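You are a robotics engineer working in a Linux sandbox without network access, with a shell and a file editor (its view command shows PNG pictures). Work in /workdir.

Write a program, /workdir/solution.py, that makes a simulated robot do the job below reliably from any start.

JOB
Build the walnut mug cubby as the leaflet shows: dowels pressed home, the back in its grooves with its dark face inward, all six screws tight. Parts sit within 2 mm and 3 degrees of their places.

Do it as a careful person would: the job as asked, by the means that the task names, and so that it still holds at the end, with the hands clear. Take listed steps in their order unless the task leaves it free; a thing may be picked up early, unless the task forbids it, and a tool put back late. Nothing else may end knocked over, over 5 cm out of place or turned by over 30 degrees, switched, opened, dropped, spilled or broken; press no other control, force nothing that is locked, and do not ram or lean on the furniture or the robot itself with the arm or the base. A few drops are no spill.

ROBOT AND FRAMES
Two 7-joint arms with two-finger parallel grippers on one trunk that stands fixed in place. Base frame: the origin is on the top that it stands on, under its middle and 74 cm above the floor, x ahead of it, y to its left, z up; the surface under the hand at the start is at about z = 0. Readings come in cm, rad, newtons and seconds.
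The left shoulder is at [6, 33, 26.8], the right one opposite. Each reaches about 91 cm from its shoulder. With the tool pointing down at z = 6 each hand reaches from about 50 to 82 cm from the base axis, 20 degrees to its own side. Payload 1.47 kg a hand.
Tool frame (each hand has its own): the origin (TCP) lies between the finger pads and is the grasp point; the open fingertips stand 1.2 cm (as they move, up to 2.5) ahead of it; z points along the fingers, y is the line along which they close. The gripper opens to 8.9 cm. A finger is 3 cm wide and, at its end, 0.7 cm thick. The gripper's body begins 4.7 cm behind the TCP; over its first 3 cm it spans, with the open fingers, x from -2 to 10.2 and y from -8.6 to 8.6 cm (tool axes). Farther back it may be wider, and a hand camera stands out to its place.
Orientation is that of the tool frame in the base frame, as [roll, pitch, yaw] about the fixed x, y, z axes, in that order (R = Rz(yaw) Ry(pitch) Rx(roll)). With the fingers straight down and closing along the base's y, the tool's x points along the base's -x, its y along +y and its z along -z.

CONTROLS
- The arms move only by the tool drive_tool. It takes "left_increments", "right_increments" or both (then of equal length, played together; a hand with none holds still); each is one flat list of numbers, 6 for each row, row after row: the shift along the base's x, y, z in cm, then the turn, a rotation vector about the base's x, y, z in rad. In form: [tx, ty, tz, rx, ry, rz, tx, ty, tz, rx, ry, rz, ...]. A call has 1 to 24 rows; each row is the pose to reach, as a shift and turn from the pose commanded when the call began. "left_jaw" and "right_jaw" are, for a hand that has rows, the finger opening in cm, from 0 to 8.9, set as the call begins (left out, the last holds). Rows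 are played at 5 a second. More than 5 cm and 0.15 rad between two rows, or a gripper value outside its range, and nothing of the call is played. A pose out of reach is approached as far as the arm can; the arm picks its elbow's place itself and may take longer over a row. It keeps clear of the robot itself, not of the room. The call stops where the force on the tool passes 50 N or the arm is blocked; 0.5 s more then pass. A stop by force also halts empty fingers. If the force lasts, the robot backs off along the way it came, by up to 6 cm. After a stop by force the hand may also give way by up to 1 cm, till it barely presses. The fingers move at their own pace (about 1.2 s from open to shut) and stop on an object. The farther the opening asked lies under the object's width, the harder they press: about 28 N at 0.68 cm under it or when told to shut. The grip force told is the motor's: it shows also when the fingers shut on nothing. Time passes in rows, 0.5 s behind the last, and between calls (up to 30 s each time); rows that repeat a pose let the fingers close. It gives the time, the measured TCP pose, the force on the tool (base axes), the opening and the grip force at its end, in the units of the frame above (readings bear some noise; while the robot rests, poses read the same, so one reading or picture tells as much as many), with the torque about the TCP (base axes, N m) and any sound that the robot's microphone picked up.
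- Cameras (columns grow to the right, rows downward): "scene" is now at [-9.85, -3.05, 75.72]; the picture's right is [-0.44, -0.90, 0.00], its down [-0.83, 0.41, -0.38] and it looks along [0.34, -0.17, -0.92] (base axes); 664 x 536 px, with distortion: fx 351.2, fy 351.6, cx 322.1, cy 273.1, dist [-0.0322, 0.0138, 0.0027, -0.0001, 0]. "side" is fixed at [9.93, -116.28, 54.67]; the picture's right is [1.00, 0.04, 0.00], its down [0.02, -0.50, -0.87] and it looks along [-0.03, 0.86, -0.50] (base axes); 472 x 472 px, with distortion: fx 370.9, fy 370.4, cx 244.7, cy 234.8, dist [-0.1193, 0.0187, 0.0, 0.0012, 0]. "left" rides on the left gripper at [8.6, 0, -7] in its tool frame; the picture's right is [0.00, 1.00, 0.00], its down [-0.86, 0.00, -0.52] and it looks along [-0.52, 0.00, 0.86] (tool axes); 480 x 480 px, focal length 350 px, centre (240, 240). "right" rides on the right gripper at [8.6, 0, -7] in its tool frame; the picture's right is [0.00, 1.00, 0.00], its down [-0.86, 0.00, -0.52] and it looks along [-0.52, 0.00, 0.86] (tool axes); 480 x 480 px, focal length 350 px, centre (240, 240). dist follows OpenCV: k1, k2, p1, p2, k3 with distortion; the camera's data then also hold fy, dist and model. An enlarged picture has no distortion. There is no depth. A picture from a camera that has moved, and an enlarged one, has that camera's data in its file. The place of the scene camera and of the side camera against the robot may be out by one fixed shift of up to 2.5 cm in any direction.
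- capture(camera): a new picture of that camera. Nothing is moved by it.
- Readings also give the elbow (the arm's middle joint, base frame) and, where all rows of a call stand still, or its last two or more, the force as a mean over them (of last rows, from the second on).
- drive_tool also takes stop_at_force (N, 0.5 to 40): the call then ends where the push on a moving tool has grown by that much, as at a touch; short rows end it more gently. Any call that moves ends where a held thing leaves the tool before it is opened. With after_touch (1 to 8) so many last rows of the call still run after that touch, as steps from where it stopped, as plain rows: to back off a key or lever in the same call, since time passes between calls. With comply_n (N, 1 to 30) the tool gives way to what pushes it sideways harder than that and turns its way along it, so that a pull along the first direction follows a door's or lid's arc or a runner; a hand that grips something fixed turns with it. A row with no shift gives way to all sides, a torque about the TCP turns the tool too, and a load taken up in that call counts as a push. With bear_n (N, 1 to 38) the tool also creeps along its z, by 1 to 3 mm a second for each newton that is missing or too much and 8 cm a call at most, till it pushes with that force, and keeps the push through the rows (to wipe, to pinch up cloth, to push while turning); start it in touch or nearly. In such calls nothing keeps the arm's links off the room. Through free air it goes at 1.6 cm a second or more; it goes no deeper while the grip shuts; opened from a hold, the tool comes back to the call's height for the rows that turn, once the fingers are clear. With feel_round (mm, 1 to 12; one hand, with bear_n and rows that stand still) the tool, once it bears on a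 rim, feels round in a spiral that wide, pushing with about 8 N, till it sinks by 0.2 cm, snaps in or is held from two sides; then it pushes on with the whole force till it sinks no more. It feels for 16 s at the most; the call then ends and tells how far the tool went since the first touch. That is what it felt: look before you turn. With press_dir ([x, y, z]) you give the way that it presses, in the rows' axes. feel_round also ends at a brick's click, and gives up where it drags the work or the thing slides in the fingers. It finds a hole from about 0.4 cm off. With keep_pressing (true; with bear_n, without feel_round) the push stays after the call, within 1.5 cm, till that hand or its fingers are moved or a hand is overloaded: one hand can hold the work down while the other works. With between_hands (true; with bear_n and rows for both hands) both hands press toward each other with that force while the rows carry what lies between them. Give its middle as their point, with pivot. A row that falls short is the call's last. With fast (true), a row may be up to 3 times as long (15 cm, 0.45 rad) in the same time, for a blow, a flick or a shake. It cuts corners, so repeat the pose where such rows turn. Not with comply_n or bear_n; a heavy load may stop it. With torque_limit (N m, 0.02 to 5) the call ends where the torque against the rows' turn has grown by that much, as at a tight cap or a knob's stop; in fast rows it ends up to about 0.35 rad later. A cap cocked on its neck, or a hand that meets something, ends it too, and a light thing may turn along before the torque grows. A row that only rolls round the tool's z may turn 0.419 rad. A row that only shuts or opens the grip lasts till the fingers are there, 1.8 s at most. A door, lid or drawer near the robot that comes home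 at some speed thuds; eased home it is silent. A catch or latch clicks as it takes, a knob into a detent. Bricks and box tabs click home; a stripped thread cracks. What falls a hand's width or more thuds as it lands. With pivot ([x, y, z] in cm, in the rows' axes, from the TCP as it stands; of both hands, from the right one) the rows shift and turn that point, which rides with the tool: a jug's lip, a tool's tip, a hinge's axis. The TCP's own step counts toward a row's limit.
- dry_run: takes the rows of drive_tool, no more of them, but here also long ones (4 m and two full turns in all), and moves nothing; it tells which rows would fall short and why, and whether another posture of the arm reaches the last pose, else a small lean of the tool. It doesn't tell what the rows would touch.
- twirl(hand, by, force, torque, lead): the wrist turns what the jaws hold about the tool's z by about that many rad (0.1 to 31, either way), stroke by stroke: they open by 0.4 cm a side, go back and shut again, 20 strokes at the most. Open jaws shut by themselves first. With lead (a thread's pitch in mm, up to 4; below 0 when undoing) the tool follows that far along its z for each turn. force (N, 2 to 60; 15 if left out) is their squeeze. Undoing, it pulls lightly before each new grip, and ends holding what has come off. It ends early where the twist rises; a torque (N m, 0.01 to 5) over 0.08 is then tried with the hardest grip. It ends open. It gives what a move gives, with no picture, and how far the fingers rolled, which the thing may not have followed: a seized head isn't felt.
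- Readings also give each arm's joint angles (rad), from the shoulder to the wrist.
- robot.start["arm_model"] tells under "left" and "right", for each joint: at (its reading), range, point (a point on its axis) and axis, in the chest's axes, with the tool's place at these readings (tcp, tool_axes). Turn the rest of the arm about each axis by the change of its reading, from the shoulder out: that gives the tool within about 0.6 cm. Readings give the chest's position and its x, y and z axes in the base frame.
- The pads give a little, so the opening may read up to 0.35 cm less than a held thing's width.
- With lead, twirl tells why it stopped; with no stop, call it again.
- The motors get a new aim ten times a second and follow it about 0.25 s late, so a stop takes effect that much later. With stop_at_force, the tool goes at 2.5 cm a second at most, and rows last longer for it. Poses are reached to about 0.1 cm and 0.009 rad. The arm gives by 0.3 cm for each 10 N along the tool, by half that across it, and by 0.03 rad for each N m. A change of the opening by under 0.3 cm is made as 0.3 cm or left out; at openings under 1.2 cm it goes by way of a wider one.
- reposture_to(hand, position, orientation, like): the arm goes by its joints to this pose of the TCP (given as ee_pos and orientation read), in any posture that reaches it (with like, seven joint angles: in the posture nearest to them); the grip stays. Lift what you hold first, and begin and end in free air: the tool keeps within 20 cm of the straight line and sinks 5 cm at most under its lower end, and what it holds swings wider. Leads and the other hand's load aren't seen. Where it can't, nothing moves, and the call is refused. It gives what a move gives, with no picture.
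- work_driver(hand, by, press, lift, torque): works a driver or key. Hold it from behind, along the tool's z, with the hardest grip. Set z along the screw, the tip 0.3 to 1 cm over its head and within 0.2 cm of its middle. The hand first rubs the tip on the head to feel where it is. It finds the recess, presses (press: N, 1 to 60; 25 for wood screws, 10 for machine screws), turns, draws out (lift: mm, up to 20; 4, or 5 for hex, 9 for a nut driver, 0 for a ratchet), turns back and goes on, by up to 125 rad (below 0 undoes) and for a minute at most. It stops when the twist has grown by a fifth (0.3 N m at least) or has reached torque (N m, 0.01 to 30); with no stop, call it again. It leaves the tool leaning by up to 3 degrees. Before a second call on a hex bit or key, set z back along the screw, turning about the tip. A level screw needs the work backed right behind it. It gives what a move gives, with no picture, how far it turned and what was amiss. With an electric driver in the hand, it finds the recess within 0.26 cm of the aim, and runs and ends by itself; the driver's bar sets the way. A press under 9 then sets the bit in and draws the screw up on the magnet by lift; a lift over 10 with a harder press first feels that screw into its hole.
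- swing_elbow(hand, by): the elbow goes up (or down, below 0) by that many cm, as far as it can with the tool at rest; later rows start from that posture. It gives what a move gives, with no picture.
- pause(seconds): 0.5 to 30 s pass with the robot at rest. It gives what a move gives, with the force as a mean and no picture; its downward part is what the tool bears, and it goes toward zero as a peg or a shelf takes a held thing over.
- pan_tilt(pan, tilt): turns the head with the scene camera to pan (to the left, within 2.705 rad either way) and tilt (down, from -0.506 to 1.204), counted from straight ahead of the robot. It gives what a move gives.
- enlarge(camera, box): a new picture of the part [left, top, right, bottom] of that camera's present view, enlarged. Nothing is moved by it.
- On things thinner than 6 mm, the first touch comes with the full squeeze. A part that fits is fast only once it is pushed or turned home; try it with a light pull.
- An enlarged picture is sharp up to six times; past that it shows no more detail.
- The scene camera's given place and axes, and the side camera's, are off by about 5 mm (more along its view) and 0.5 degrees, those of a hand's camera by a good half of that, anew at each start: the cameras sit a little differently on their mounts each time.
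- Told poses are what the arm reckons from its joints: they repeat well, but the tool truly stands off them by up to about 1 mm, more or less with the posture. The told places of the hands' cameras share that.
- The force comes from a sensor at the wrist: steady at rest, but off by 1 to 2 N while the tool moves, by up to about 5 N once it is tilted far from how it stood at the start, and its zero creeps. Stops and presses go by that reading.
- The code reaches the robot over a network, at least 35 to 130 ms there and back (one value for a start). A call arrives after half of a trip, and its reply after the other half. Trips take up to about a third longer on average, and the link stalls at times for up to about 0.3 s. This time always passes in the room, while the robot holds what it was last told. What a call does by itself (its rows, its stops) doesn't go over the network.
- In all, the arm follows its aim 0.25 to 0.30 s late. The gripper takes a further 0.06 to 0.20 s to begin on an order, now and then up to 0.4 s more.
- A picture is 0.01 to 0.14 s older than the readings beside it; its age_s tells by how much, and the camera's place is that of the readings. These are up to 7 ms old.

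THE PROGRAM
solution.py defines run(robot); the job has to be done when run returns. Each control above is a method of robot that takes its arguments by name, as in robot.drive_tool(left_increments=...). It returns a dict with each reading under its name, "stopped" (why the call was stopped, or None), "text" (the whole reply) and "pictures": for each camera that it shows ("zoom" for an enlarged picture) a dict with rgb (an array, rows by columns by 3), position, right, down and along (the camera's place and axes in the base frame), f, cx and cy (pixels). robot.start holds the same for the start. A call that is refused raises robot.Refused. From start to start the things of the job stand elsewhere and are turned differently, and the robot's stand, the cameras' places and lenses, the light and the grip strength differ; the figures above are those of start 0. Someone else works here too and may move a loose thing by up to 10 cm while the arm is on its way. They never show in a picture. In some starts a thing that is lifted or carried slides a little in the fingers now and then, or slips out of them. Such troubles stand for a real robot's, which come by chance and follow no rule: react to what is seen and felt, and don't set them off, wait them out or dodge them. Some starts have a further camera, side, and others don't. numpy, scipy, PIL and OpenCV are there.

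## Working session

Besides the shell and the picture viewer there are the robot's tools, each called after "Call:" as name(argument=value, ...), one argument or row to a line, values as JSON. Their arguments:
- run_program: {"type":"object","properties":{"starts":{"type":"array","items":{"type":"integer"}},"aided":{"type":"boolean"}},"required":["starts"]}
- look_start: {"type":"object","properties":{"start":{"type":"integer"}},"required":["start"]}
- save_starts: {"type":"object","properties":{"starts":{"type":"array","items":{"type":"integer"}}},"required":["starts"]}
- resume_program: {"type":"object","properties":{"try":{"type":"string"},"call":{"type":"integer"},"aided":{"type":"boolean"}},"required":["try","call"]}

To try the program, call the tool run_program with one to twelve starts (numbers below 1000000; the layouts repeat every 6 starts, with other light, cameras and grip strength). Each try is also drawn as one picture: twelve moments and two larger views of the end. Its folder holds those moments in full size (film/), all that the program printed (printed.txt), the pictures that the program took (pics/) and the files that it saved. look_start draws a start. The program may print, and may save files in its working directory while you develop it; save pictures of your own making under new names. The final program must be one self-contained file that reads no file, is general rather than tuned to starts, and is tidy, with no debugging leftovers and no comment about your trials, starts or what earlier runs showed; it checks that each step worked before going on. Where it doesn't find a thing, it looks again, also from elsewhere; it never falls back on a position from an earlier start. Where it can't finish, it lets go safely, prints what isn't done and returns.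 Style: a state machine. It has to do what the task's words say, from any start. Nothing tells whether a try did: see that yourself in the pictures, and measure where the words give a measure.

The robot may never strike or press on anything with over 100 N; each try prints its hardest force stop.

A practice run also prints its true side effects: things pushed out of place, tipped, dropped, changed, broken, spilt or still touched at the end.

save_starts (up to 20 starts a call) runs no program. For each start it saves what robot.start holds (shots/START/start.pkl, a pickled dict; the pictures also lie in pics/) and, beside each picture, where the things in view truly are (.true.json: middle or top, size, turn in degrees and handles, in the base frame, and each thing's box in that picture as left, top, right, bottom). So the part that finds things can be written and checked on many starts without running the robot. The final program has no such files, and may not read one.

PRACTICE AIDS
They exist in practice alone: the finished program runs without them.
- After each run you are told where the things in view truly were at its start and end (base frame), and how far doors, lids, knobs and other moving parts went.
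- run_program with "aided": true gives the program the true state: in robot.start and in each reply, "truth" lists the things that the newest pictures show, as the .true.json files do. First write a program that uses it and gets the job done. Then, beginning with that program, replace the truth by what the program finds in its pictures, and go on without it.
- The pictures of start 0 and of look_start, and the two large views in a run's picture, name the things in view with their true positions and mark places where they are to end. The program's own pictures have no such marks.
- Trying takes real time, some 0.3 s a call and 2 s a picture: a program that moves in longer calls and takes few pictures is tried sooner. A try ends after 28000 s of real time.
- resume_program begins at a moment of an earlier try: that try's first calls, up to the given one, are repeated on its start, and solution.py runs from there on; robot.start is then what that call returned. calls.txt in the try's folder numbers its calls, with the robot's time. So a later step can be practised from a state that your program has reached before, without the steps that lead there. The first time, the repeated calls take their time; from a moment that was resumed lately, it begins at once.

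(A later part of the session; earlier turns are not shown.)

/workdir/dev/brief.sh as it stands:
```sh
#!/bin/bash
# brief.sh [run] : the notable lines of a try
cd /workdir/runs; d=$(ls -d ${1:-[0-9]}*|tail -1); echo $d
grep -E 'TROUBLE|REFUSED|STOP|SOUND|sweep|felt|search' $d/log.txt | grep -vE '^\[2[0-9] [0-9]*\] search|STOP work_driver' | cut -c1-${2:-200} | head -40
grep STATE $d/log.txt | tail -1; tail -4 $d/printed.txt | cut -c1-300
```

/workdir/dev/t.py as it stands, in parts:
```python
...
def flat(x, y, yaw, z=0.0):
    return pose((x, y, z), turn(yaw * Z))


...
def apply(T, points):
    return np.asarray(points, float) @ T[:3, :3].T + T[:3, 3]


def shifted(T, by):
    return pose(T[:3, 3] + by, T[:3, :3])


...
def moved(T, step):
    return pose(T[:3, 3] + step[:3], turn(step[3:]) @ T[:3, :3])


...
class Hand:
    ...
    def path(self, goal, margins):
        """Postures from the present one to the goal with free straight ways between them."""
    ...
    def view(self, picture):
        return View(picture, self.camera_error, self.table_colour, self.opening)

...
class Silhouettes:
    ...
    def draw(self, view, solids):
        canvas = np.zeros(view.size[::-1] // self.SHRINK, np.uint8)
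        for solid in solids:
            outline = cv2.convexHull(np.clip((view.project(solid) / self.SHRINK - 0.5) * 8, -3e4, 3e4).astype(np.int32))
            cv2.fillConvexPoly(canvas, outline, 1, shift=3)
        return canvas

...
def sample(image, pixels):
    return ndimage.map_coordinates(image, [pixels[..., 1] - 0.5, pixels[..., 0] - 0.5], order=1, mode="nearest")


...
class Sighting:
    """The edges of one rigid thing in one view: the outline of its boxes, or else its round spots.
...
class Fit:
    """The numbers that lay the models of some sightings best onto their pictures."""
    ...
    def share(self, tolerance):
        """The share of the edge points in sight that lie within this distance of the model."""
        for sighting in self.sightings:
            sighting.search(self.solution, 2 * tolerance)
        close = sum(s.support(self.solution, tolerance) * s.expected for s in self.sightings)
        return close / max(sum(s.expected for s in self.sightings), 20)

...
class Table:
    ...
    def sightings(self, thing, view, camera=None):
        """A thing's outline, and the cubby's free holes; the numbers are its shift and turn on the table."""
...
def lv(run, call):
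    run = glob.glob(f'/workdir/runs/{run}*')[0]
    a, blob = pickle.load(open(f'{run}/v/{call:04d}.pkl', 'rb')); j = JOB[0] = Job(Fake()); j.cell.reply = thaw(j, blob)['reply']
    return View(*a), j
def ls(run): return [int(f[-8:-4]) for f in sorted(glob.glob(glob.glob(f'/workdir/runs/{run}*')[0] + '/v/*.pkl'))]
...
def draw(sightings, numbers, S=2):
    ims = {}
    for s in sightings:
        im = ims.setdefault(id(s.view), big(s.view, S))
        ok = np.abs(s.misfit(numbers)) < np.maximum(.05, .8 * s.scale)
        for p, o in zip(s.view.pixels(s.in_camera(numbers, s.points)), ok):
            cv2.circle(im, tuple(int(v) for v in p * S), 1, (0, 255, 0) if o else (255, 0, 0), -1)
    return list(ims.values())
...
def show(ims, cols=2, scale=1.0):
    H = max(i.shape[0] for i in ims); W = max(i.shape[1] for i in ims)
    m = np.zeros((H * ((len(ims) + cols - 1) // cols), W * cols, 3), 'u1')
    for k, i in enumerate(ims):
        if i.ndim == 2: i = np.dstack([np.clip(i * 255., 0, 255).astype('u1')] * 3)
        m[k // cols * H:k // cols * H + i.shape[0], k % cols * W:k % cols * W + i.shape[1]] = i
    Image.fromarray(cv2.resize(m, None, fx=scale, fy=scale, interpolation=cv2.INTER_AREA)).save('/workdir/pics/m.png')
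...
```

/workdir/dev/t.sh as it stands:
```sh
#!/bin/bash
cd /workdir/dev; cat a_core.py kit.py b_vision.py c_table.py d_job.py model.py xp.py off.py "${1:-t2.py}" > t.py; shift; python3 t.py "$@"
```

Call:
run_program(
  starts=[15],
)

```text
start 15: the program ran to its end; ended at 292 s after 198 calls; force stops 0; side effects: none; picture: runs/059_start15/film.png
truly, at the start (base frame, cm): cubby bottom middle [21.6, 31.3, 0.8], turned -94.0 degrees; cubby side middle [27.6, 71.5, 8.3], turned 9.0 degrees; cubby side middle [29.3, 60.6, 8.3], turned 9.0 degrees; cubby divider middle [28.5, 66.0, 7.7], turned 9.0 degrees; cubby back middle [30.2, 55.4, 10.5], turned 9.0 degrees; cubby top middle [26.7, 77.4, 8.3], turned 9.0 degrees; wooden dowel middle [12.5, -4.5, 3.0], turned -67.0 degrees; wooden dowel middle [13.7, -7.3, 3.0], turned -67.0 degrees; cross screwdriver middle [31.0, -5.9, 10.1], turned -90.0 degrees; electric cross screwdriver middle [30.9, -14.3, 15.9], turned -90.0 degrees; leaflet middle [48.5, 24.2, 13.3], turned -81.0 degrees; way bar (green end pushed in: it drives in; red: o middle [30.4, -14.3, 10.8], slid to 0.5 (shut -0.5, open 0.5); tool block middle [31.0, -10.0, 3.5], turned -90.0 degrees; board holder middle [28.4, 66.5, 2.0], turned -81.0 degrees; screw stand middle [12.1, 0.2, 1.6], turned -67.0 degrees
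truly, at the end (base frame, cm): cubby bottom middle [27.8, 27.3, 0.8], turned -93.0 degrees; cubby side middle [27.6, 71.5, 8.3], turned 9.0 degrees; cubby side middle [29.3, 60.6, 8.3], turned 9.0 degrees; cubby divider middle [28.5, 66.0, 7.7], turned 9.0 degrees; cubby back middle [30.2, 55.4, 10.5], turned 9.0 degrees; cubby top middle [26.7, 77.4, 8.3], turned 9.0 degrees; wooden dowel middle [23.9, 43.8, 2.0], turned -65.0 degrees; wooden dowel middle [32.1, 43.3, 2.2], turned -31.0 degrees; wood screw middle [10.2, 1.0, 2.3], turned -67.0 degrees; wood screw middle [11.3, -1.7, 2.3], turned -67.0 degrees; wooden dowel middle [12.5, -4.5, 3.0], turned -67.0 degrees; wooden dowel middle [13.7, -7.3, 3.0], turned -67.0 degrees; wood screw middle [10.6, 7.7, 2.3], turned -67.0 degrees; wood screw middle [11.8, 5.0, 2.3], turned -67.0 degrees; wooden dowel middle [12.9, 2.2, 3.0], turned -67.0 degrees; wooden dowel middle [14.1, -0.6, 3.0], turned -67.0 degrees
truly, parts that move: way bar (green end pushed in: it drives in; red: o slides from -5 (shut) to 5 (open) mm: 5 at the start, 5 to 5 on the way, 5 at the end
set_dowel: the dowel doesn't find its hole
set_dowel: what the left hand held has slipped out
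Not done: 5 dowels, 6 screws, parts ['left side', 'right side', 'divider', 'back', 'top']
```

```bash
cd /workdir/dev; ./brief.sh
```

```text
059_start15
[33 43] search rack (28.12 66.41 0.00 | 8.41) 0.861
[33 43] search cubby (21.50 31.00 0.00 | -4.63) 0.921
[33 43] search driver (30.78 -14.06 0.00 | -3.01) 0.559
[33 43] search block (31.06 -10.50 0.00 | 0.88) 0.825
[33 43] search stand (12.16 0.31 0.00 | 23.39) 0.738
[33 43] search leaflet (49.25 24.19 0.00 | 9.77) 0.477
[51 84] search cubby (26.73 22.98 0.00 | -4.63) 0.929
[87 136] search cubby (26.75 22.51 0.00 | -0.84) 0.924
[186 270] STOP drive_tool stopped in row 10 (left hand): it sank and bears again, or is held from two sides; the commanded pose is now the measured one [ 1.6  0.1 -1.1] [-0.8 -0.3 -0.1]
[186 277] felt [0.087 0.073 1.46 ] stopped in row 10 (left hand): it sank and bears again, or is held from two sides; the commanded pose is now the measured one
[189 280] TROUBLE set_dowel the dowel doesn't find its hole None
[194 285] SOUND None thud
[194 285] STOP drive_tool stopped in row 6 (left hand): the held thing left the tool; the commanded pose is now the measured one [ 0.3  0.4 -0.1] [-0.9 -0.2  0. ]
[194 287] TROUBLE set_dowel what the left hand held has slipped out stopped in row 6 (left hand): the held thing left the tool; the commanded pose is now the measured one
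[195 287] STOP drive_tool stopped in row 1 (left hand): the held thing left the tool; the commanded pose is now the measured one [-0.1  0.4 -0.1] [-0.7 -0.3 -0.3]
[195 288] sweep left False want [-0.32 -0.61  0.    1.87  0.    1.88  0.  ] got [-0.04 -0.82  0.08  2.34  0.    1.63  0.54] stopped in row 1 (left hand): the held thing left the tool; the commanded po
[194 287] STATE give_up left side [ 3.5 16.2  1.6] real 147
set_dowel: the dowel doesn't find its hole
set_dowel: what the left hand held has slipped out
Not done: 5 dowels, 6 screws, parts ['left side', 'right side', 'divider', 'back', 'top']
```

```bash
cd /workdir/dev; cat ../runs/059_start15/log.txt | cut -c1-220 | sed -n 8,100p
```

```text
[35 59] STATE square_up None None real 33
[40 64] track cubby [-0.268 -0.039  0.272] share 0.991 [0.988 1.   ] doubt [0.011 0.015 0.001]
[40 64] site (26.50 23.00 0.00 | 4.00) cubby (21.23 30.98 0.00 | -4.35) [ 9.565  8.78  10.537]
[51 84] track cubby [ 0.189 -0.056 -1.677] share 0.0207 [0.021 0.021] doubt [0.07  0.363 0.006]
[51 84] search cubby (26.73 22.98 0.00 | -4.63) 0.929
[51 84] track cubby [-0.092  0.116  0.148] share 0.994 [0.992 1.   ] doubt [0.01  0.014 0.001]
[51 84] site (26.50 23.00 0.00 | 4.00) cubby (26.65 23.11 0.00 | -4.48) [0.181 1.776 1.483]
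[75 116] track cubby [-0.636 -0.15   1.568] share 0.976 [0.988 0.948] doubt [0.011 0.015 0.001]
[75 116] site (26.50 23.00 0.00 | 4.00) cubby (26.00 23.01 0.00 | -2.91) [0.499 0.827 1.825]
[87 136] track cubby [ 0.408 -0.191  0.809] share 0.246 [0.264 0.198] doubt [0.033 0.028 0.002]
[87 136] search cubby (26.75 22.51 0.00 | -0.84) 0.924
[87 136] track cubby [0.22  0.3   1.018] share 0.982 [0.988 0.969] doubt [0.011 0.015 0.001]
[87 136] site (26.50 23.00 0.00 | 4.00) cubby (26.98 22.80 0.00 | 0.18) [0.515 1.22  0.341]
[115 172] track cubby [-0.303  0.101  0.671] share 0.979 [0.996 0.938] doubt [0.011 0.015 0.001]
[115 172] site (26.50 23.00 0.00 | 4.00) cubby (26.67 22.90 0.00 | 0.85) [0.199 0.78  0.448]
[115 172] STATE calibrate None None real 81
[131 192] calibration [ 0.334  0.224  0.    -0.089 -0.159 -0.151  0.003 -0.002 -0.   ] [0.991 1.    0.699 1.    1.    1.    1.    0.854] [0.023 0.024 0.004 0.059 0.041 0.026 0.001 0.002 0.004]
[131 192] STATE sort_pins None None real 93
[136 200] track stand [-0.202 -0.145 -0.271] share 0.992 [0.992] doubt [0.017 0.025 0.003]
[138 202] pins [ 0.115  0.109 -0.04  -0.045  0.127  0.127 -0.05  -0.042  0.134  0.155 -0.045 -0.038]
[138 202] STATE fetch_dowel left side [-4.8 16.2  1.6] real 98
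[142 207] track stand [ 0.111  0.061 -0.029] share 0.977 [0.966] doubt [0.012 0.015 0.003]
[146 214] STATE set_dowel left side [-4.8 16.2  1.6] real 104
[152 222] track cubby [0.117 0.087 0.04 ] share 1 [1.    0.938] doubt [0.021 0.011 0.001]
[152 222] dowel slide 0.1 0.682
[154 226] sunk [0.015 0.027 0.39 ]
[155 227] pushed [0.005 0.047 0.6  ]
[157 229] STATE press_dowel left side [-4.8 16.2  1.6] real 113
[161 235]    press [-1.1 -2.2 12.4] height 0.288 None
[162 236]    press [-3.4  0.6 19.5] height -0.0216 None
[163 238]    press [-5.1 -4.5 32.9] height -0.122 None
[164 239]    press [-4.6  2.  33.3] height -0.132 None
[164 239] pressed -0.132 [-4.6  2.  33.3] None
[165 240] STATE fetch_dowel left side [ 3.5 16.2  1.6] real 118
[173 250] track stand [ 0.008  0.019 -0.029] share 0.98 [0.971] doubt [0.009 0.015 0.002]
[177 256] STATE set_dowel left side [ 3.5 16.2  1.6] real 126
[183 267] track cubby [-0.266 -0.085  0.213] share 0.915 [0.807 0.583] doubt [0.013 0.014 0.001]
[183 267] dowel slide 0.12 0.688
[185 270] sunk [ 0.017 -0.077  0.02 ]
[186 270] STOP drive_tool stopped in row 10 (left hand): it sank and bears again, or is held from two sides; the commanded pose is now the measured one [ 1.6  0.1 -1.1] [-0.8 -0.3 -0.1]
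[186 277] felt [0.087 0.073 1.46 ] stopped in row 10 (left hand): it sank and bears again, or is held from two sides; the commanded pose is now the measured one
[189 280] TROUBLE set_dowel the dowel doesn't find its hole None
[189 280] STATE set_dowel left side [ 3.5 16.2  1.6] real 141
[192 282] track cubby [-0.416 -0.003  2.377] share 0.405 [0.392 0.312] doubt [0.021 0.039 0.001]
[194 285] SOUND None thud
[194 285] STOP drive_tool stopped in row 6 (left hand): the held thing left the tool; the commanded pose is now the measured one [ 0.3  0.4 -0.1] [-0.9 -0.2  0. ]
[194 287] TROUBLE set_dowel what the left hand held has slipped out stopped in row 6 (left hand): the held thing left the tool; the commanded pose is now the measured one
[194 287] STATE give_up left side [ 3.5 16.2  1.6] real 147
[195 287] STOP drive_tool stopped in row 1 (left hand): the held thing left the tool; the commanded pose is now the measured one [-0.1  0.4 -0.1] [-0.7 -0.3 -0.3]
[195 288] sweep left False want [-0.32 -0.61  0.    1.87  0.    1.88  0.  ] got [-0.04 -0.82  0.08  2.34  0.    1.63  0.54] stopped in row 1 (left hand): the held thing left the tool; the commanded pose is now the measur
```

View /workdir/runs/059_start15/film.png

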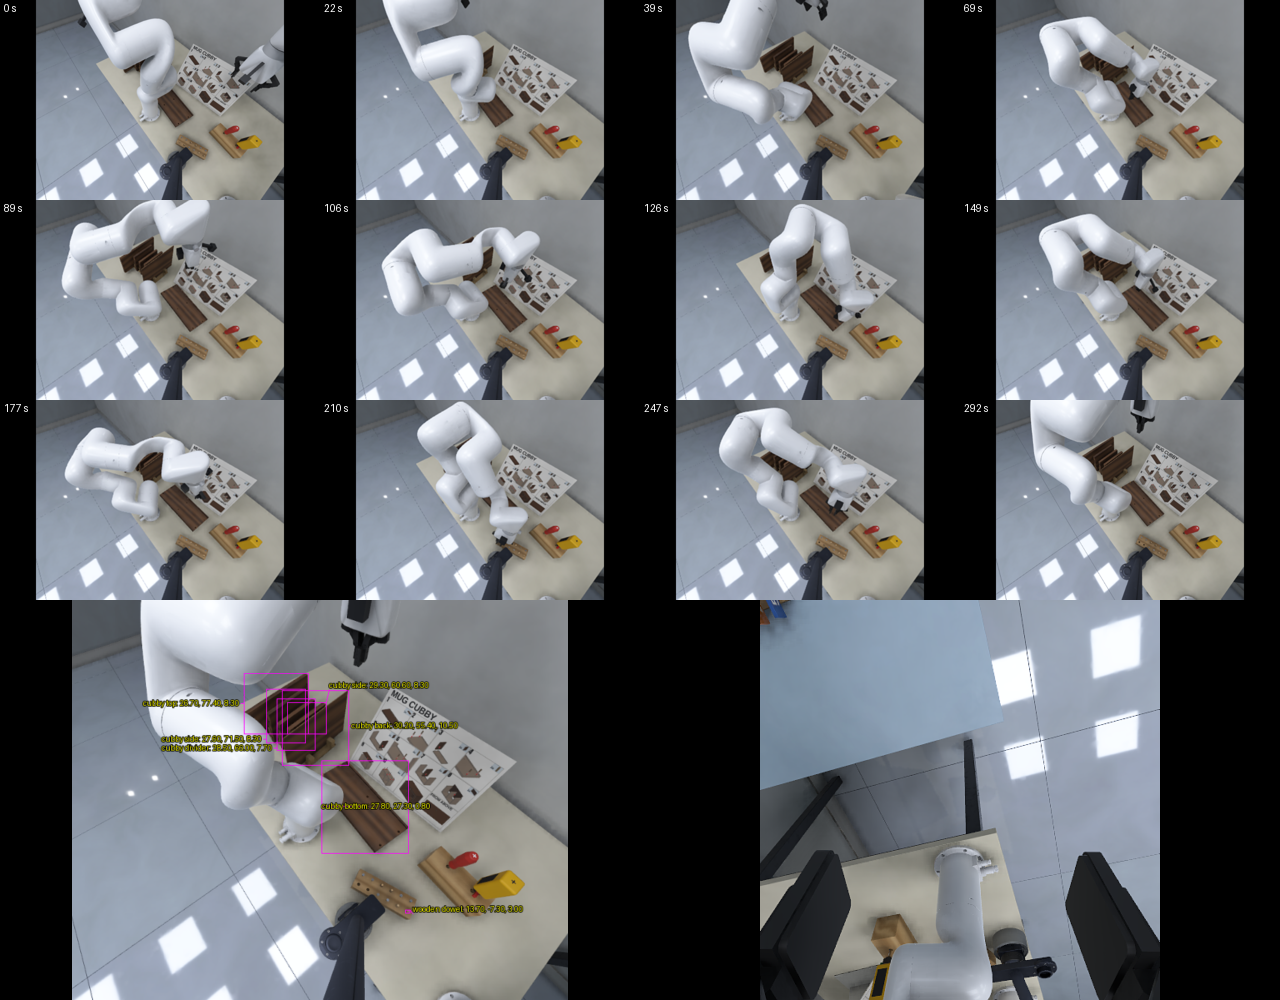

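```bash
cd /workdir/dev; cat > t2.py <<'E'
ims=[]
for call in (152,183,192):
    v,j=lv('059',call)
    fit=Fit(j.sightings('cubby',v),(0.5,0.5,0.03),1.0)
    print(call,fit.numbers,fit.supports, j.place['cubby'][:2,3], v.tool)
    ims+=draw(fit.sightings,fit.solution)
show(ims,2,0.8)
E
./t.sh t2.py
```

```text
152 [0.117 0.087 0.001] [np.float64(1.0), np.float64(0.9375)] [27.003 23.13 ] [[ 0.828  0.514 -0.225 22.947]
 [ 0.497 -0.858 -0.133 39.852]
 [-0.262 -0.001 -0.965 10.024]
 [ 0.     0.     0.     1.   ]]
183 [-0.266 -0.085  0.004] [np.float64(0.8074866310160428), np.float64(0.5833333333333334)] [27.119 23.219] [[ 0.469  0.874 -0.126 30.792]
 [ 0.842 -0.486 -0.235 40.535]
 [-0.267  0.004 -0.964 10.075]
 [ 0.     0.     0.     1.   ]]
192 [-0.416 -0.003  0.041] [np.float64(0.3915343915343915), np.float64(0.3125)] [26.854 23.13 ] [[ 0.468  0.875 -0.125 30.484]
 [ 0.842 -0.485 -0.236 40.415]
 [-0.267  0.005 -0.964 10.121]
 [ 0.     0.     0.     1.   ]]
```

View /workdir/pics/m.png

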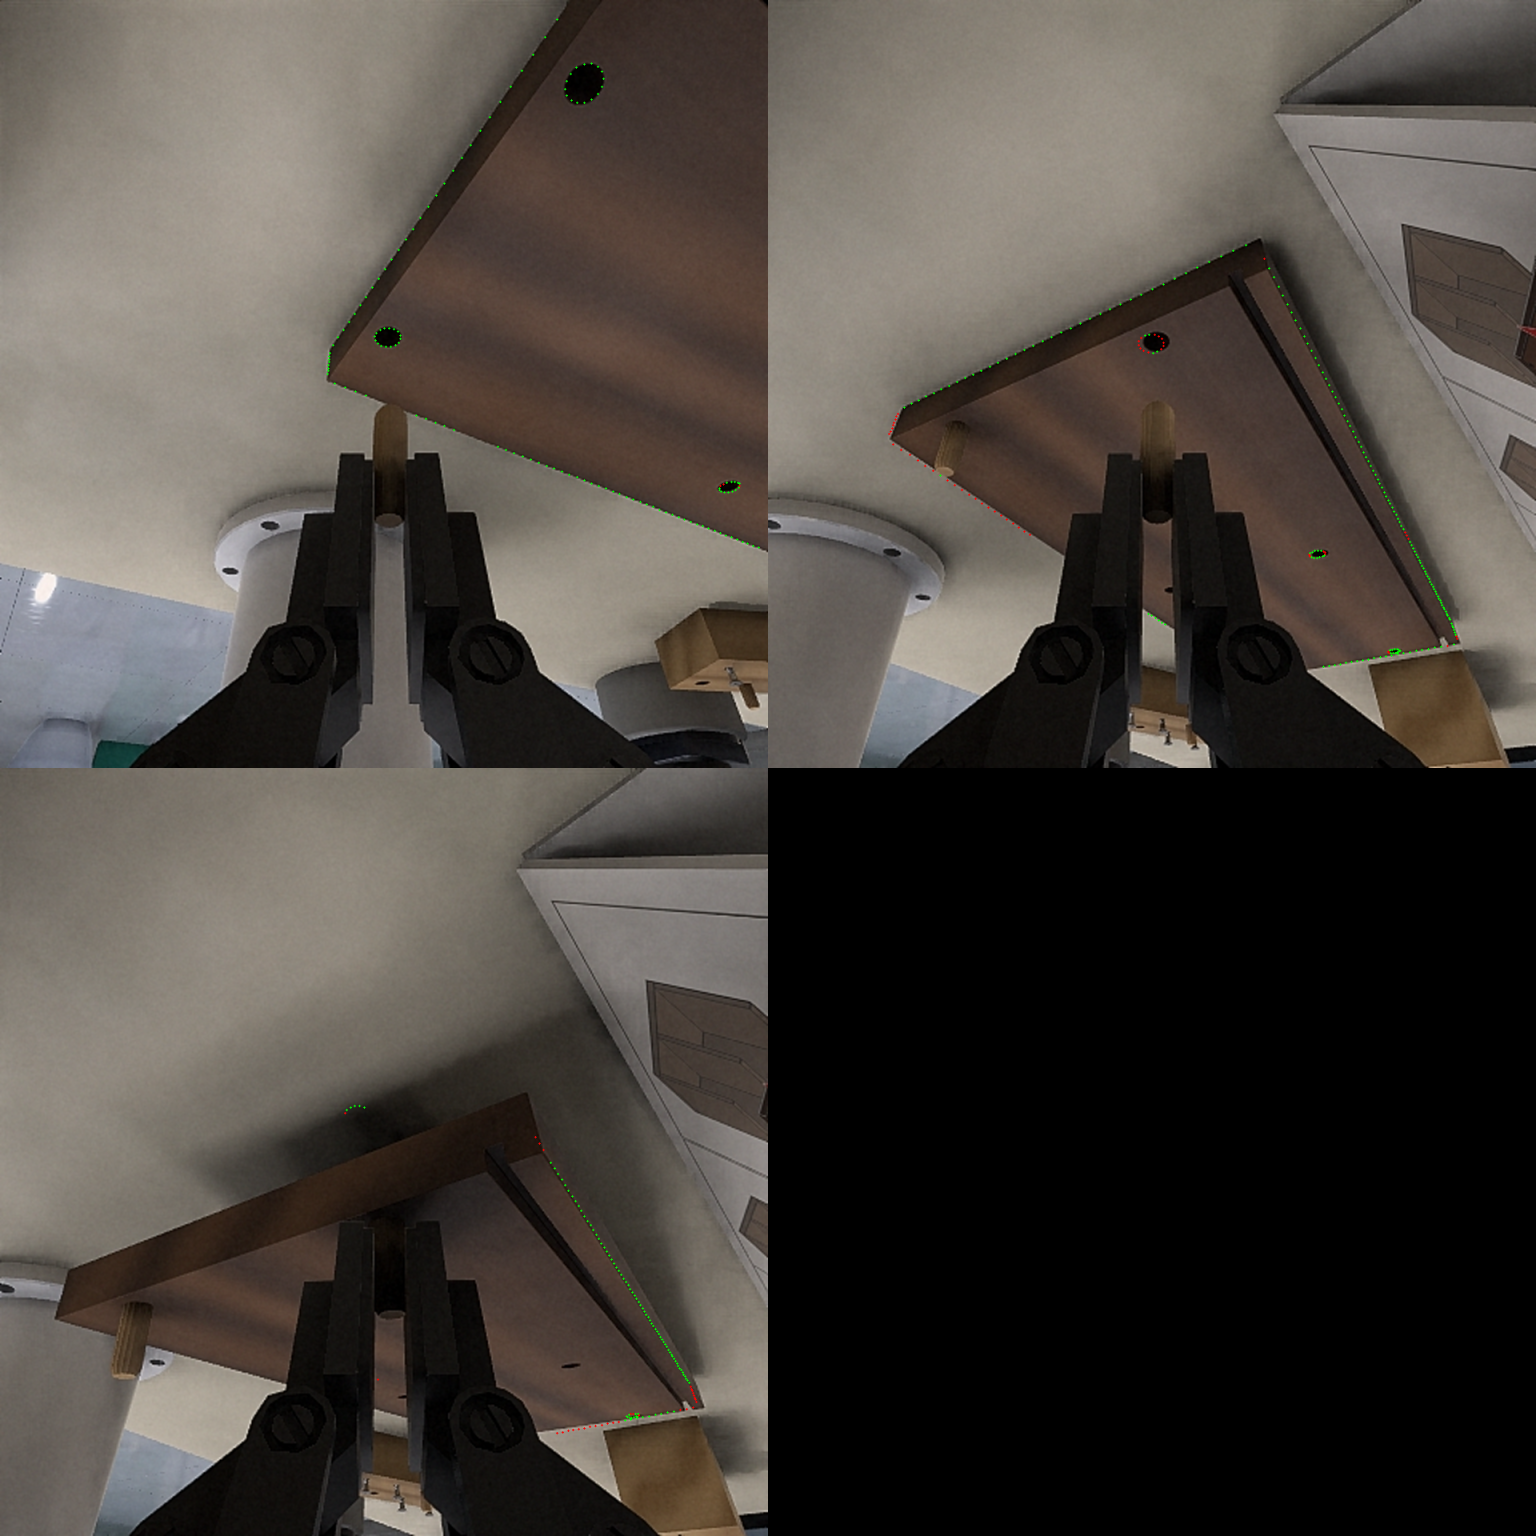

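```bash
cd /workdir/dev; cat > t2.py <<'E'
print(ls('059'))
calls=[c for c in ls('059') if 115<c<=131]
vs=[lv('059',c) for c in calls]; j=vs[-1][1]; views=[v for v,_ in vs]
v2,j2=lv('059',152); v3,j3=lv('059',183)
def cal(views,j):
    def camera(k):
        return lambda n: shifted(views[k].told @ moved(np.eye(4), n[3:9]), n[9 + 3 * k:12 + 3 * k])
    sightings = [sighting for k, view in enumerate(views) for sighting in j.sightings("cubby", view, camera(k))]
    fit = Fit(sightings, (1, 1, 0.05, *[0.3] * 3, *[0.006] * 3, *[0.04] * 3 * len(views)), 1.0)
    print(fit.solution,np.round(fit.supports,2),fit.doubt[:9]); return fit
fit=cal(views,j)
ims=draw(fit.sightings,fit.solution)
cal(views+[v2],j)
cal(views[:1]+views[2:],j)
f=Fit(j3.sightings('cubby',v3,lambda n: shifted(v3.T,n[3]*Z)),(0.5,0.5,0.03,0.3),1.0); print(f.solution,f.supports,f.doubt)
f=Fit(j2.sightings('cubby',v2,lambda n: shifted(v2.T,n[3]*Z)),(0.5,0.5,0.03,0.3),1.0); print(f.solution,f.supports,f.doubt)
show(ims,2,0.8)
E
./t.sh t2.py
```

```text
[7, 12, 20, 27, 33, 40, 51, 75, 87, 115, 118, 123, 126, 131, 136, 138, 142, 152, 173, 183, 192]
[ 0.334  0.224  0.    -0.089 -0.159 -0.151  0.003 -0.002 -0.     0.041  0.027  0.001 -0.011 -0.018 -0.002 -0.015 -0.015 -0.021 -0.015  0.006  0.046 -0.009] [0.99 1.   0.7  1.   1.   1.   1.   0.85] [0.023 0.024 0.004 0.059 0.041 0.026 0.001 0.002 0.004]
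[ 0.336  0.228 -0.004 -0.045 -0.127 -0.154  0.003 -0.003  0.004  0.05   0.021  0.001 -0.003 -0.009 -0.006 -0.013 -0.003 -0.024 -0.014  0.006  0.048 -0.02  -0.015  0.018 -0.018] [0.99 1.   0.7  1.   1.   1.   1.   0.86 0.98 1.  ] [0.022 0.023 0.002 0.045 0.037 0.024 0.001 0.001 0.002]
[ 0.331  0.218  0.    -0.099 -0.153 -0.155  0.003 -0.002 -0.     0.036  0.018 -0.001 -0.014 -0.023 -0.022 -0.023  0.004  0.046 -0.011] [0.99 1.   1.   1.   1.   0.85] [0.025 0.025 0.004 0.063 0.046 0.031 0.001 0.002 0.004]
[-0.266 -0.1    0.004  0.024  0.197] [np.float64(0.8609625668449198), np.float64(0.5416666666666666)] [0.022 0.037 0.001 0.034]
[ 0.082  0.062 -0.     0.053 -0.108] [np.float64(1.0), np.float64(1.0)] [0.023 0.017 0.001 0.024]
```

View /workdir/pics/m.png

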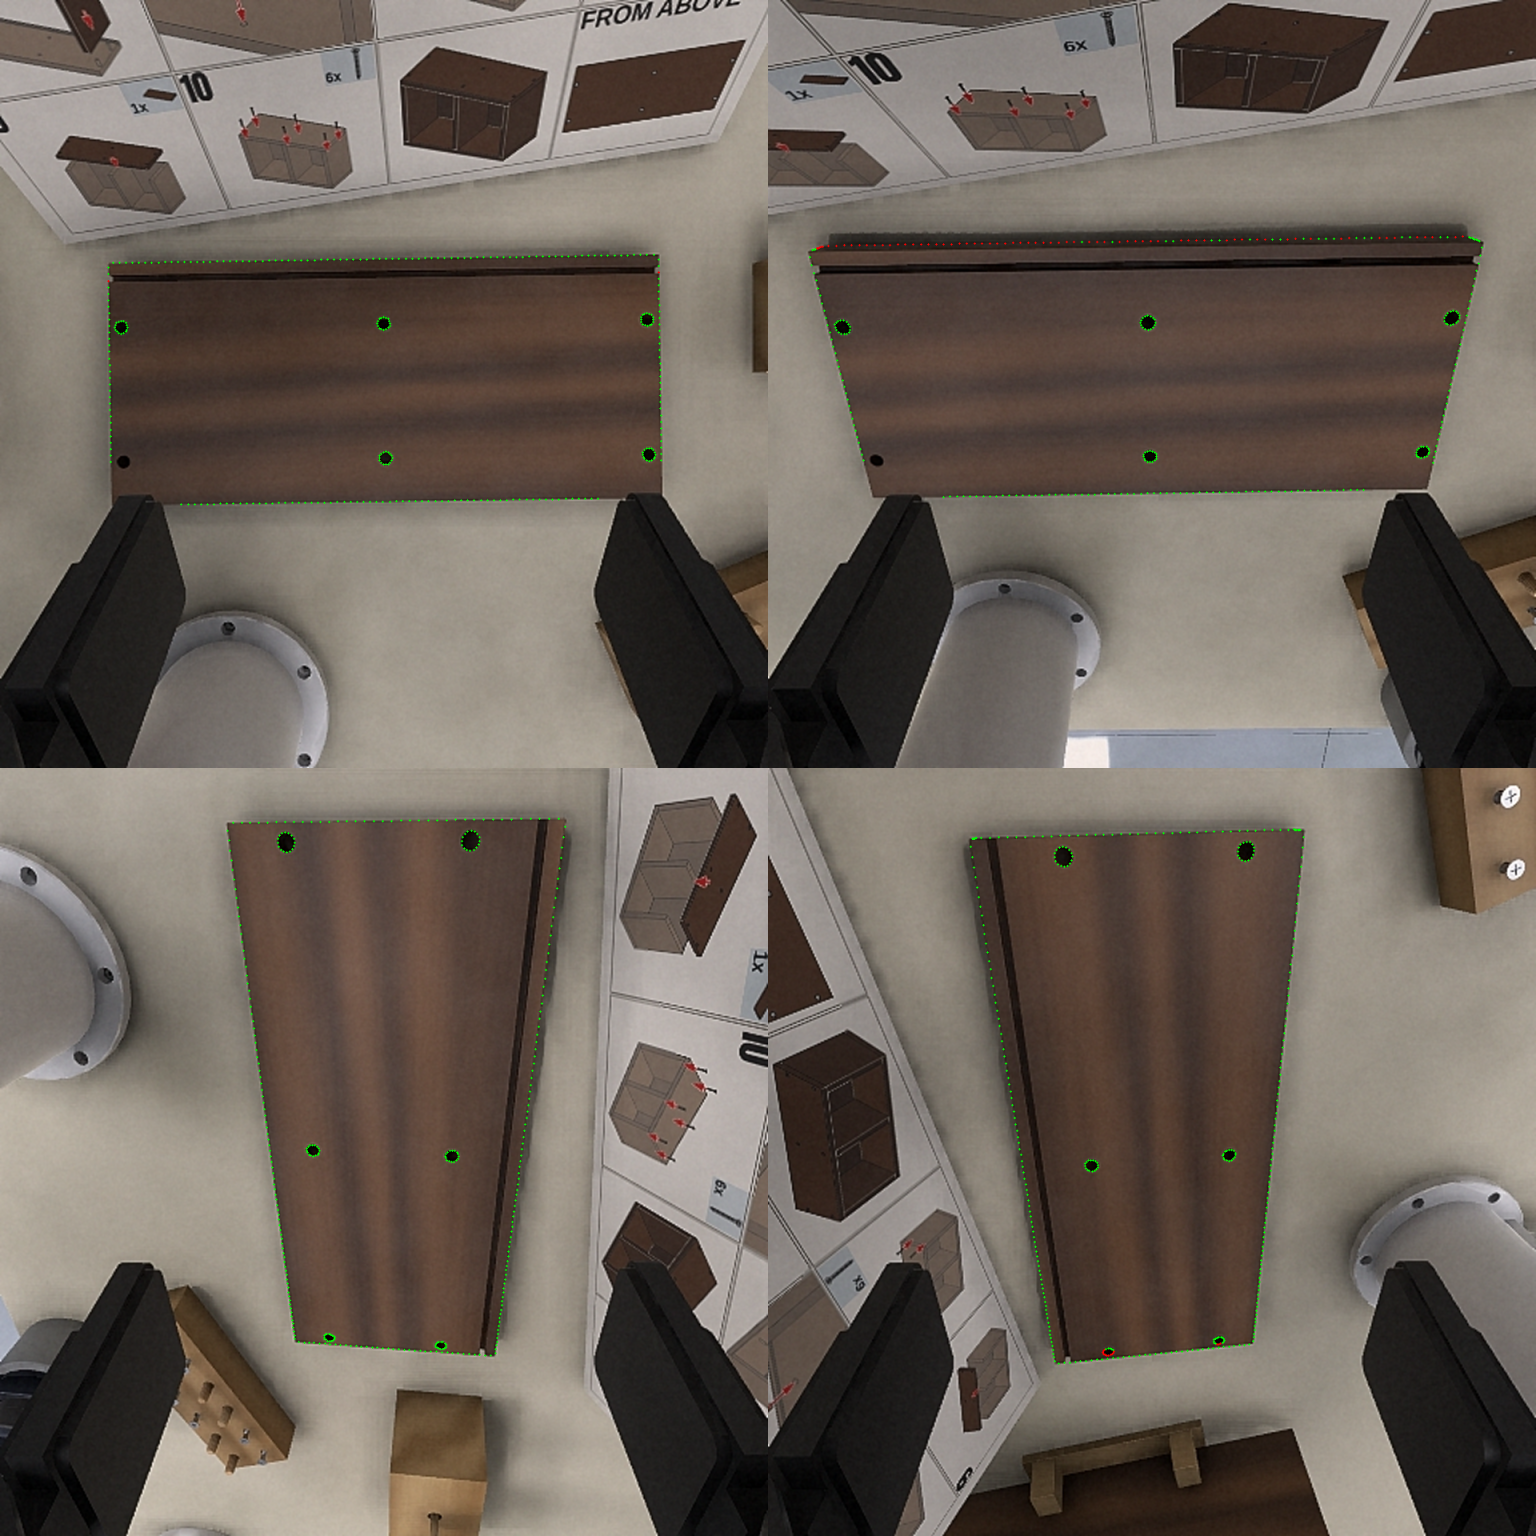

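```bash
cd /workdir/dev; cat > t2.py <<'E'
import itertools
data=[]
for run in ('055','056','057','059'):
    for c in ls(run):
        v,j=lv(run,c)
        if 'cubby' not in j.place or np.allclose(j.main.camera_error,np.eye(4)) or np.linalg.norm((v.tool-j.main.T)[:3,3])>1: continue
        S=j.sightings('cubby',v)
        if len(S)<2: continue
        f0=Fit(S,(0.5,0.5,0.03),1.0)
        if f0.support<0.6 or S[1].expected<32 or v.f>400: continue
        n0=f0.numbers; j.place['cubby']=j.place['cubby']@flat(*n0)
        S=j.sightings('cubby',v); fr=Fit(S[1:],(0.2,0.2,0.01),0.3)
        if fr.support<0.7: continue
        pts=S[1].points
        data.append((run,c,v,j,apply(flat(*fr.numbers),pts),pts))
print(len(data))
for a in (0,0.15,0.3,0.5,0.7):
    errs=[]
    for run,c,v,j,truth,pts in data:
        T=j.place['cubby']; s=j.sightings('cubby',v)[0]; s.image=v.unwooden+a*v.grey
        f=Fit([s],(0.5,0.5,0.03),1.0)
        errs.append(np.linalg.norm(apply(flat(*f.numbers),pts)-truth,axis=1).mean())
    errs=np.array(errs); print(a,errs.mean().round(3),np.percentile(errs,[50,90,100]),[(data[k][0],data[k][1]) for k in np.argsort(-errs)[:4]])
E
time ./t.sh t2.py
```

```text
32
0 0.065 [0.048 0.139 0.181] [('055', 240), ('056', 287), ('059', 183), ('055', 60)]
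0.15 0.054 [0.042 0.11  0.161] [('055', 240), ('056', 287), ('059', 183), ('055', 615)]
0.3 0.052 [0.038 0.109 0.153] [('055', 240), ('056', 287), ('059', 183), ('055', 615)]
0.5 0.051 [0.037 0.109 0.146] [('055', 240), ('056', 287), ('059', 183), ('055', 615)]
0.7 0.05 [0.039 0.109 0.142] [('055', 240), ('056', 287), ('059', 183), ('055', 615)]
real	0m56.449s
user	0m54.095s
sys	0m1.947s
```

```bash
cd /workdir/dev; cat > t2.py <<'E'
ims=[]
for run,c in [('055', 240), ('056', 287), ('055', 615),('059',183)]:
    v,j=lv(run,c); S=j.sightings('cubby',v); S[0].image=v.unwooden+.3*v.grey
    f=Fit(S,(0.5,0.5,0.03),1.0); print(f.solution,f.supports); ims+=draw(S,f.solution)
show(ims,2,0.8)
E
./t.sh t2.py
```

```text
[-0.196 -0.057 -0.004  0.609] [np.float64(0.8238636363636364), np.float64(0.40625)]
[-0.231  0.069 -0.003  0.74 ] [np.float64(0.8121546961325967), np.float64(0.5)]
[0.083 0.044 0.    0.068] [np.float64(0.8803986710963455), np.float64(0.6)]
[-0.245 -0.067  0.003  0.255] [np.float64(0.8823529411764706), np.float64(0.5833333333333334)]
```

View /workdir/pics/m.png

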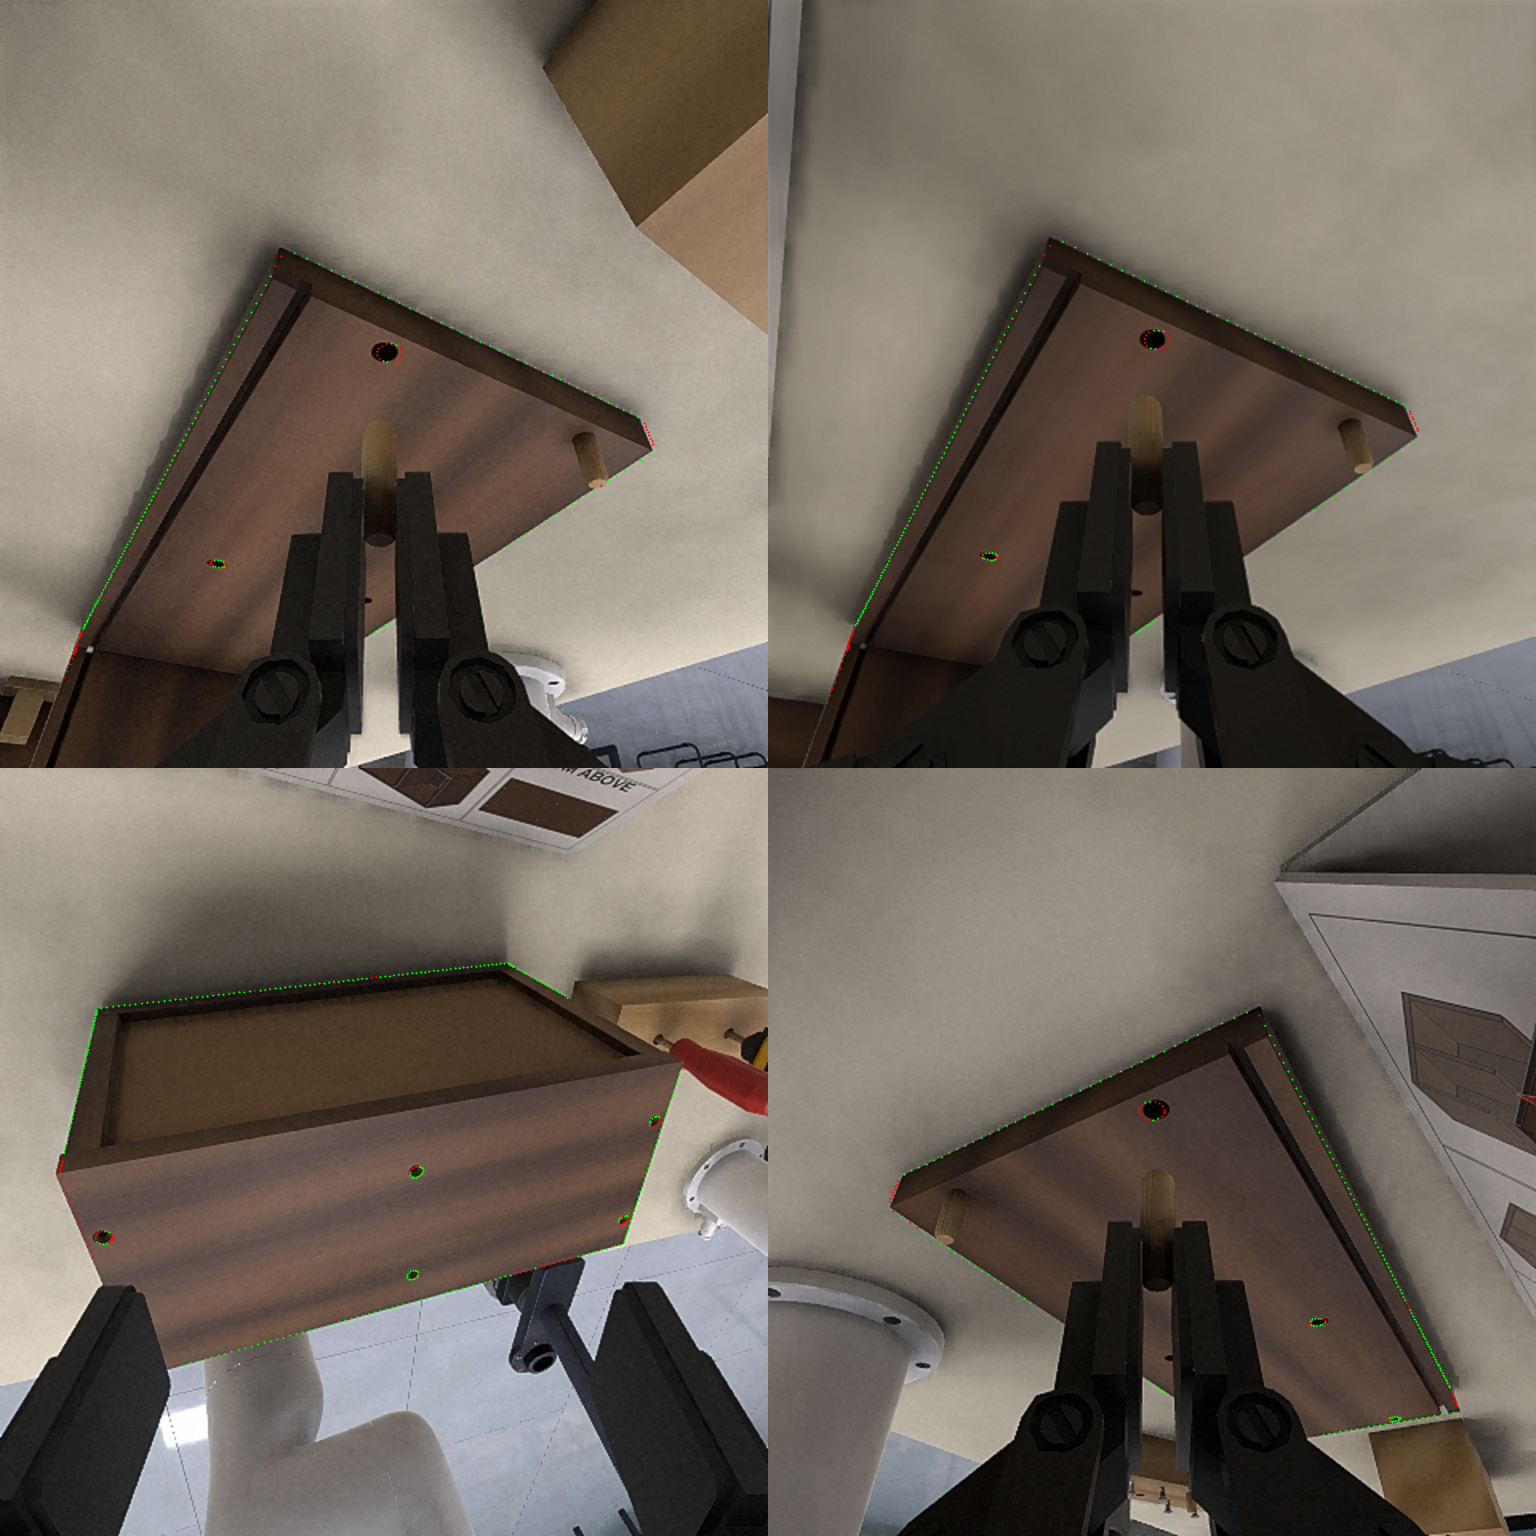

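```bash
cd /workdir/dev; cat > t2.py <<'E'
import itertools
if not os.path.exists('/tmp/data.pkl'):
  data=[]
  for run in ('055','056','057','059'):
    for c in ls(run):
        v,j=lv(run,c)
        if 'cubby' not in j.place or np.allclose(j.main.camera_error,np.eye(4)) or np.linalg.norm((v.tool-j.main.T)[:3,3])>1: continue
        S=j.sightings('cubby',v)
        if len(S)<2: continue
        f0=Fit(S,(0.5,0.5,0.03),1.0)
        if f0.support<0.6 or S[1].expected<32 or v.f>400: continue
        n0=f0.numbers; j.place['cubby']=j.place['cubby']@flat(*n0)
        S=j.sightings('cubby',v); fr=Fit(S[1:],(0.2,0.2,0.01),0.3)
        if fr.support<0.7: continue
        pts=S[1].points
        data.append((run,c,j.place['cubby'],apply(flat(*fr.numbers),pts),pts))
  pickle.dump(data,open('/tmp/data.pkl','wb'))
data=[]
for run,c,T,truth,pts in pickle.load(open('/tmp/data.pkl','rb')):
    v,j=lv(run,c); j.place['cubby']=T; data.append((run,c,v,j,truth,pts))
_s=Sighting.search; P={}
def search(self,numbers,reach):
    _s(self,numbers,reach)
    if self.rings is None and P['gate']:
        inn,out=(sample(self.view.red,self.target+k*self.normal) for k in (-2,P['k']))
        ok=out<P['gate']*inn
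        self.points,self.normal,self.scale,self.target=self.points[ok],self.normal[ok],self.scale[ok],self.target[ok]
Sighting.search=search
for a,gate,k in ((0,0,0),(0,.5,1.0),(0,.5,.5),(0,.65,0),(.3,.5,1),(.3,.5,.5),(.3,.65,0)):
    errs=[]; sh=[];P.update(gate=gate,k=k)
    for run,c,v,j,truth,pts in data:
        T=j.place['cubby']; s=j.sightings('cubby',v)[0]; s.image=v.unwooden+a*v.grey
        f=Fit([s],(0.5,0.5,0.03),1.0); sh.append(f.share(.1))
        errs.append(np.linalg.norm(apply(flat(*f.numbers),pts)-truth,axis=1).mean())
    errs=np.array(errs); print(a,gate,k,errs.mean().round(3),np.percentile(errs,[50,90,100]),np.percentile(sh,[0,10,50]),[(data[k][0],data[k][1]) for k in np.argsort(-errs)[:4]])
E
time ./t.sh t2.py
```

```text
0 0 0 0.065 [0.048 0.139 0.181] [0.576 0.852 0.97 ] [('055', 240), ('056', 287), ('059', 183), ('055', 60)]
0 0.5 1.0 0.063 [0.048 0.122 0.176] [0.576 0.75  0.961] [('056', 287), ('059', 183), ('055', 60), ('055', 240)]
0 0.5 0.5 0.05 [0.042 0.087 0.117] [0.551 0.629 0.947] [('055', 615), ('055', 60), ('055', 359), ('057', 817)]
0 0.65 0 0.052 [0.044 0.088 0.117] [0.561 0.656 0.942] [('055', 615), ('055', 60), ('055', 359), ('057', 817)]
0.3 0.5 1 0.051 [0.037 0.109 0.145] [0.773 0.916 0.975] [('055', 240), ('059', 183), ('056', 287), ('055', 615)]
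0.3 0.5 0.5 0.044 [0.036 0.087 0.111] [0.553 0.793 0.972] [('055', 615), ('055', 240), ('055', 359), ('055', 634)]
0.3 0.65 0 0.047 [0.037 0.098 0.115] [0.667 0.848 0.975] [('055', 240), ('055', 615), ('056', 287), ('055', 359)]
real	0m58.561s
user	0m57.649s
sys	0m1.069s
```

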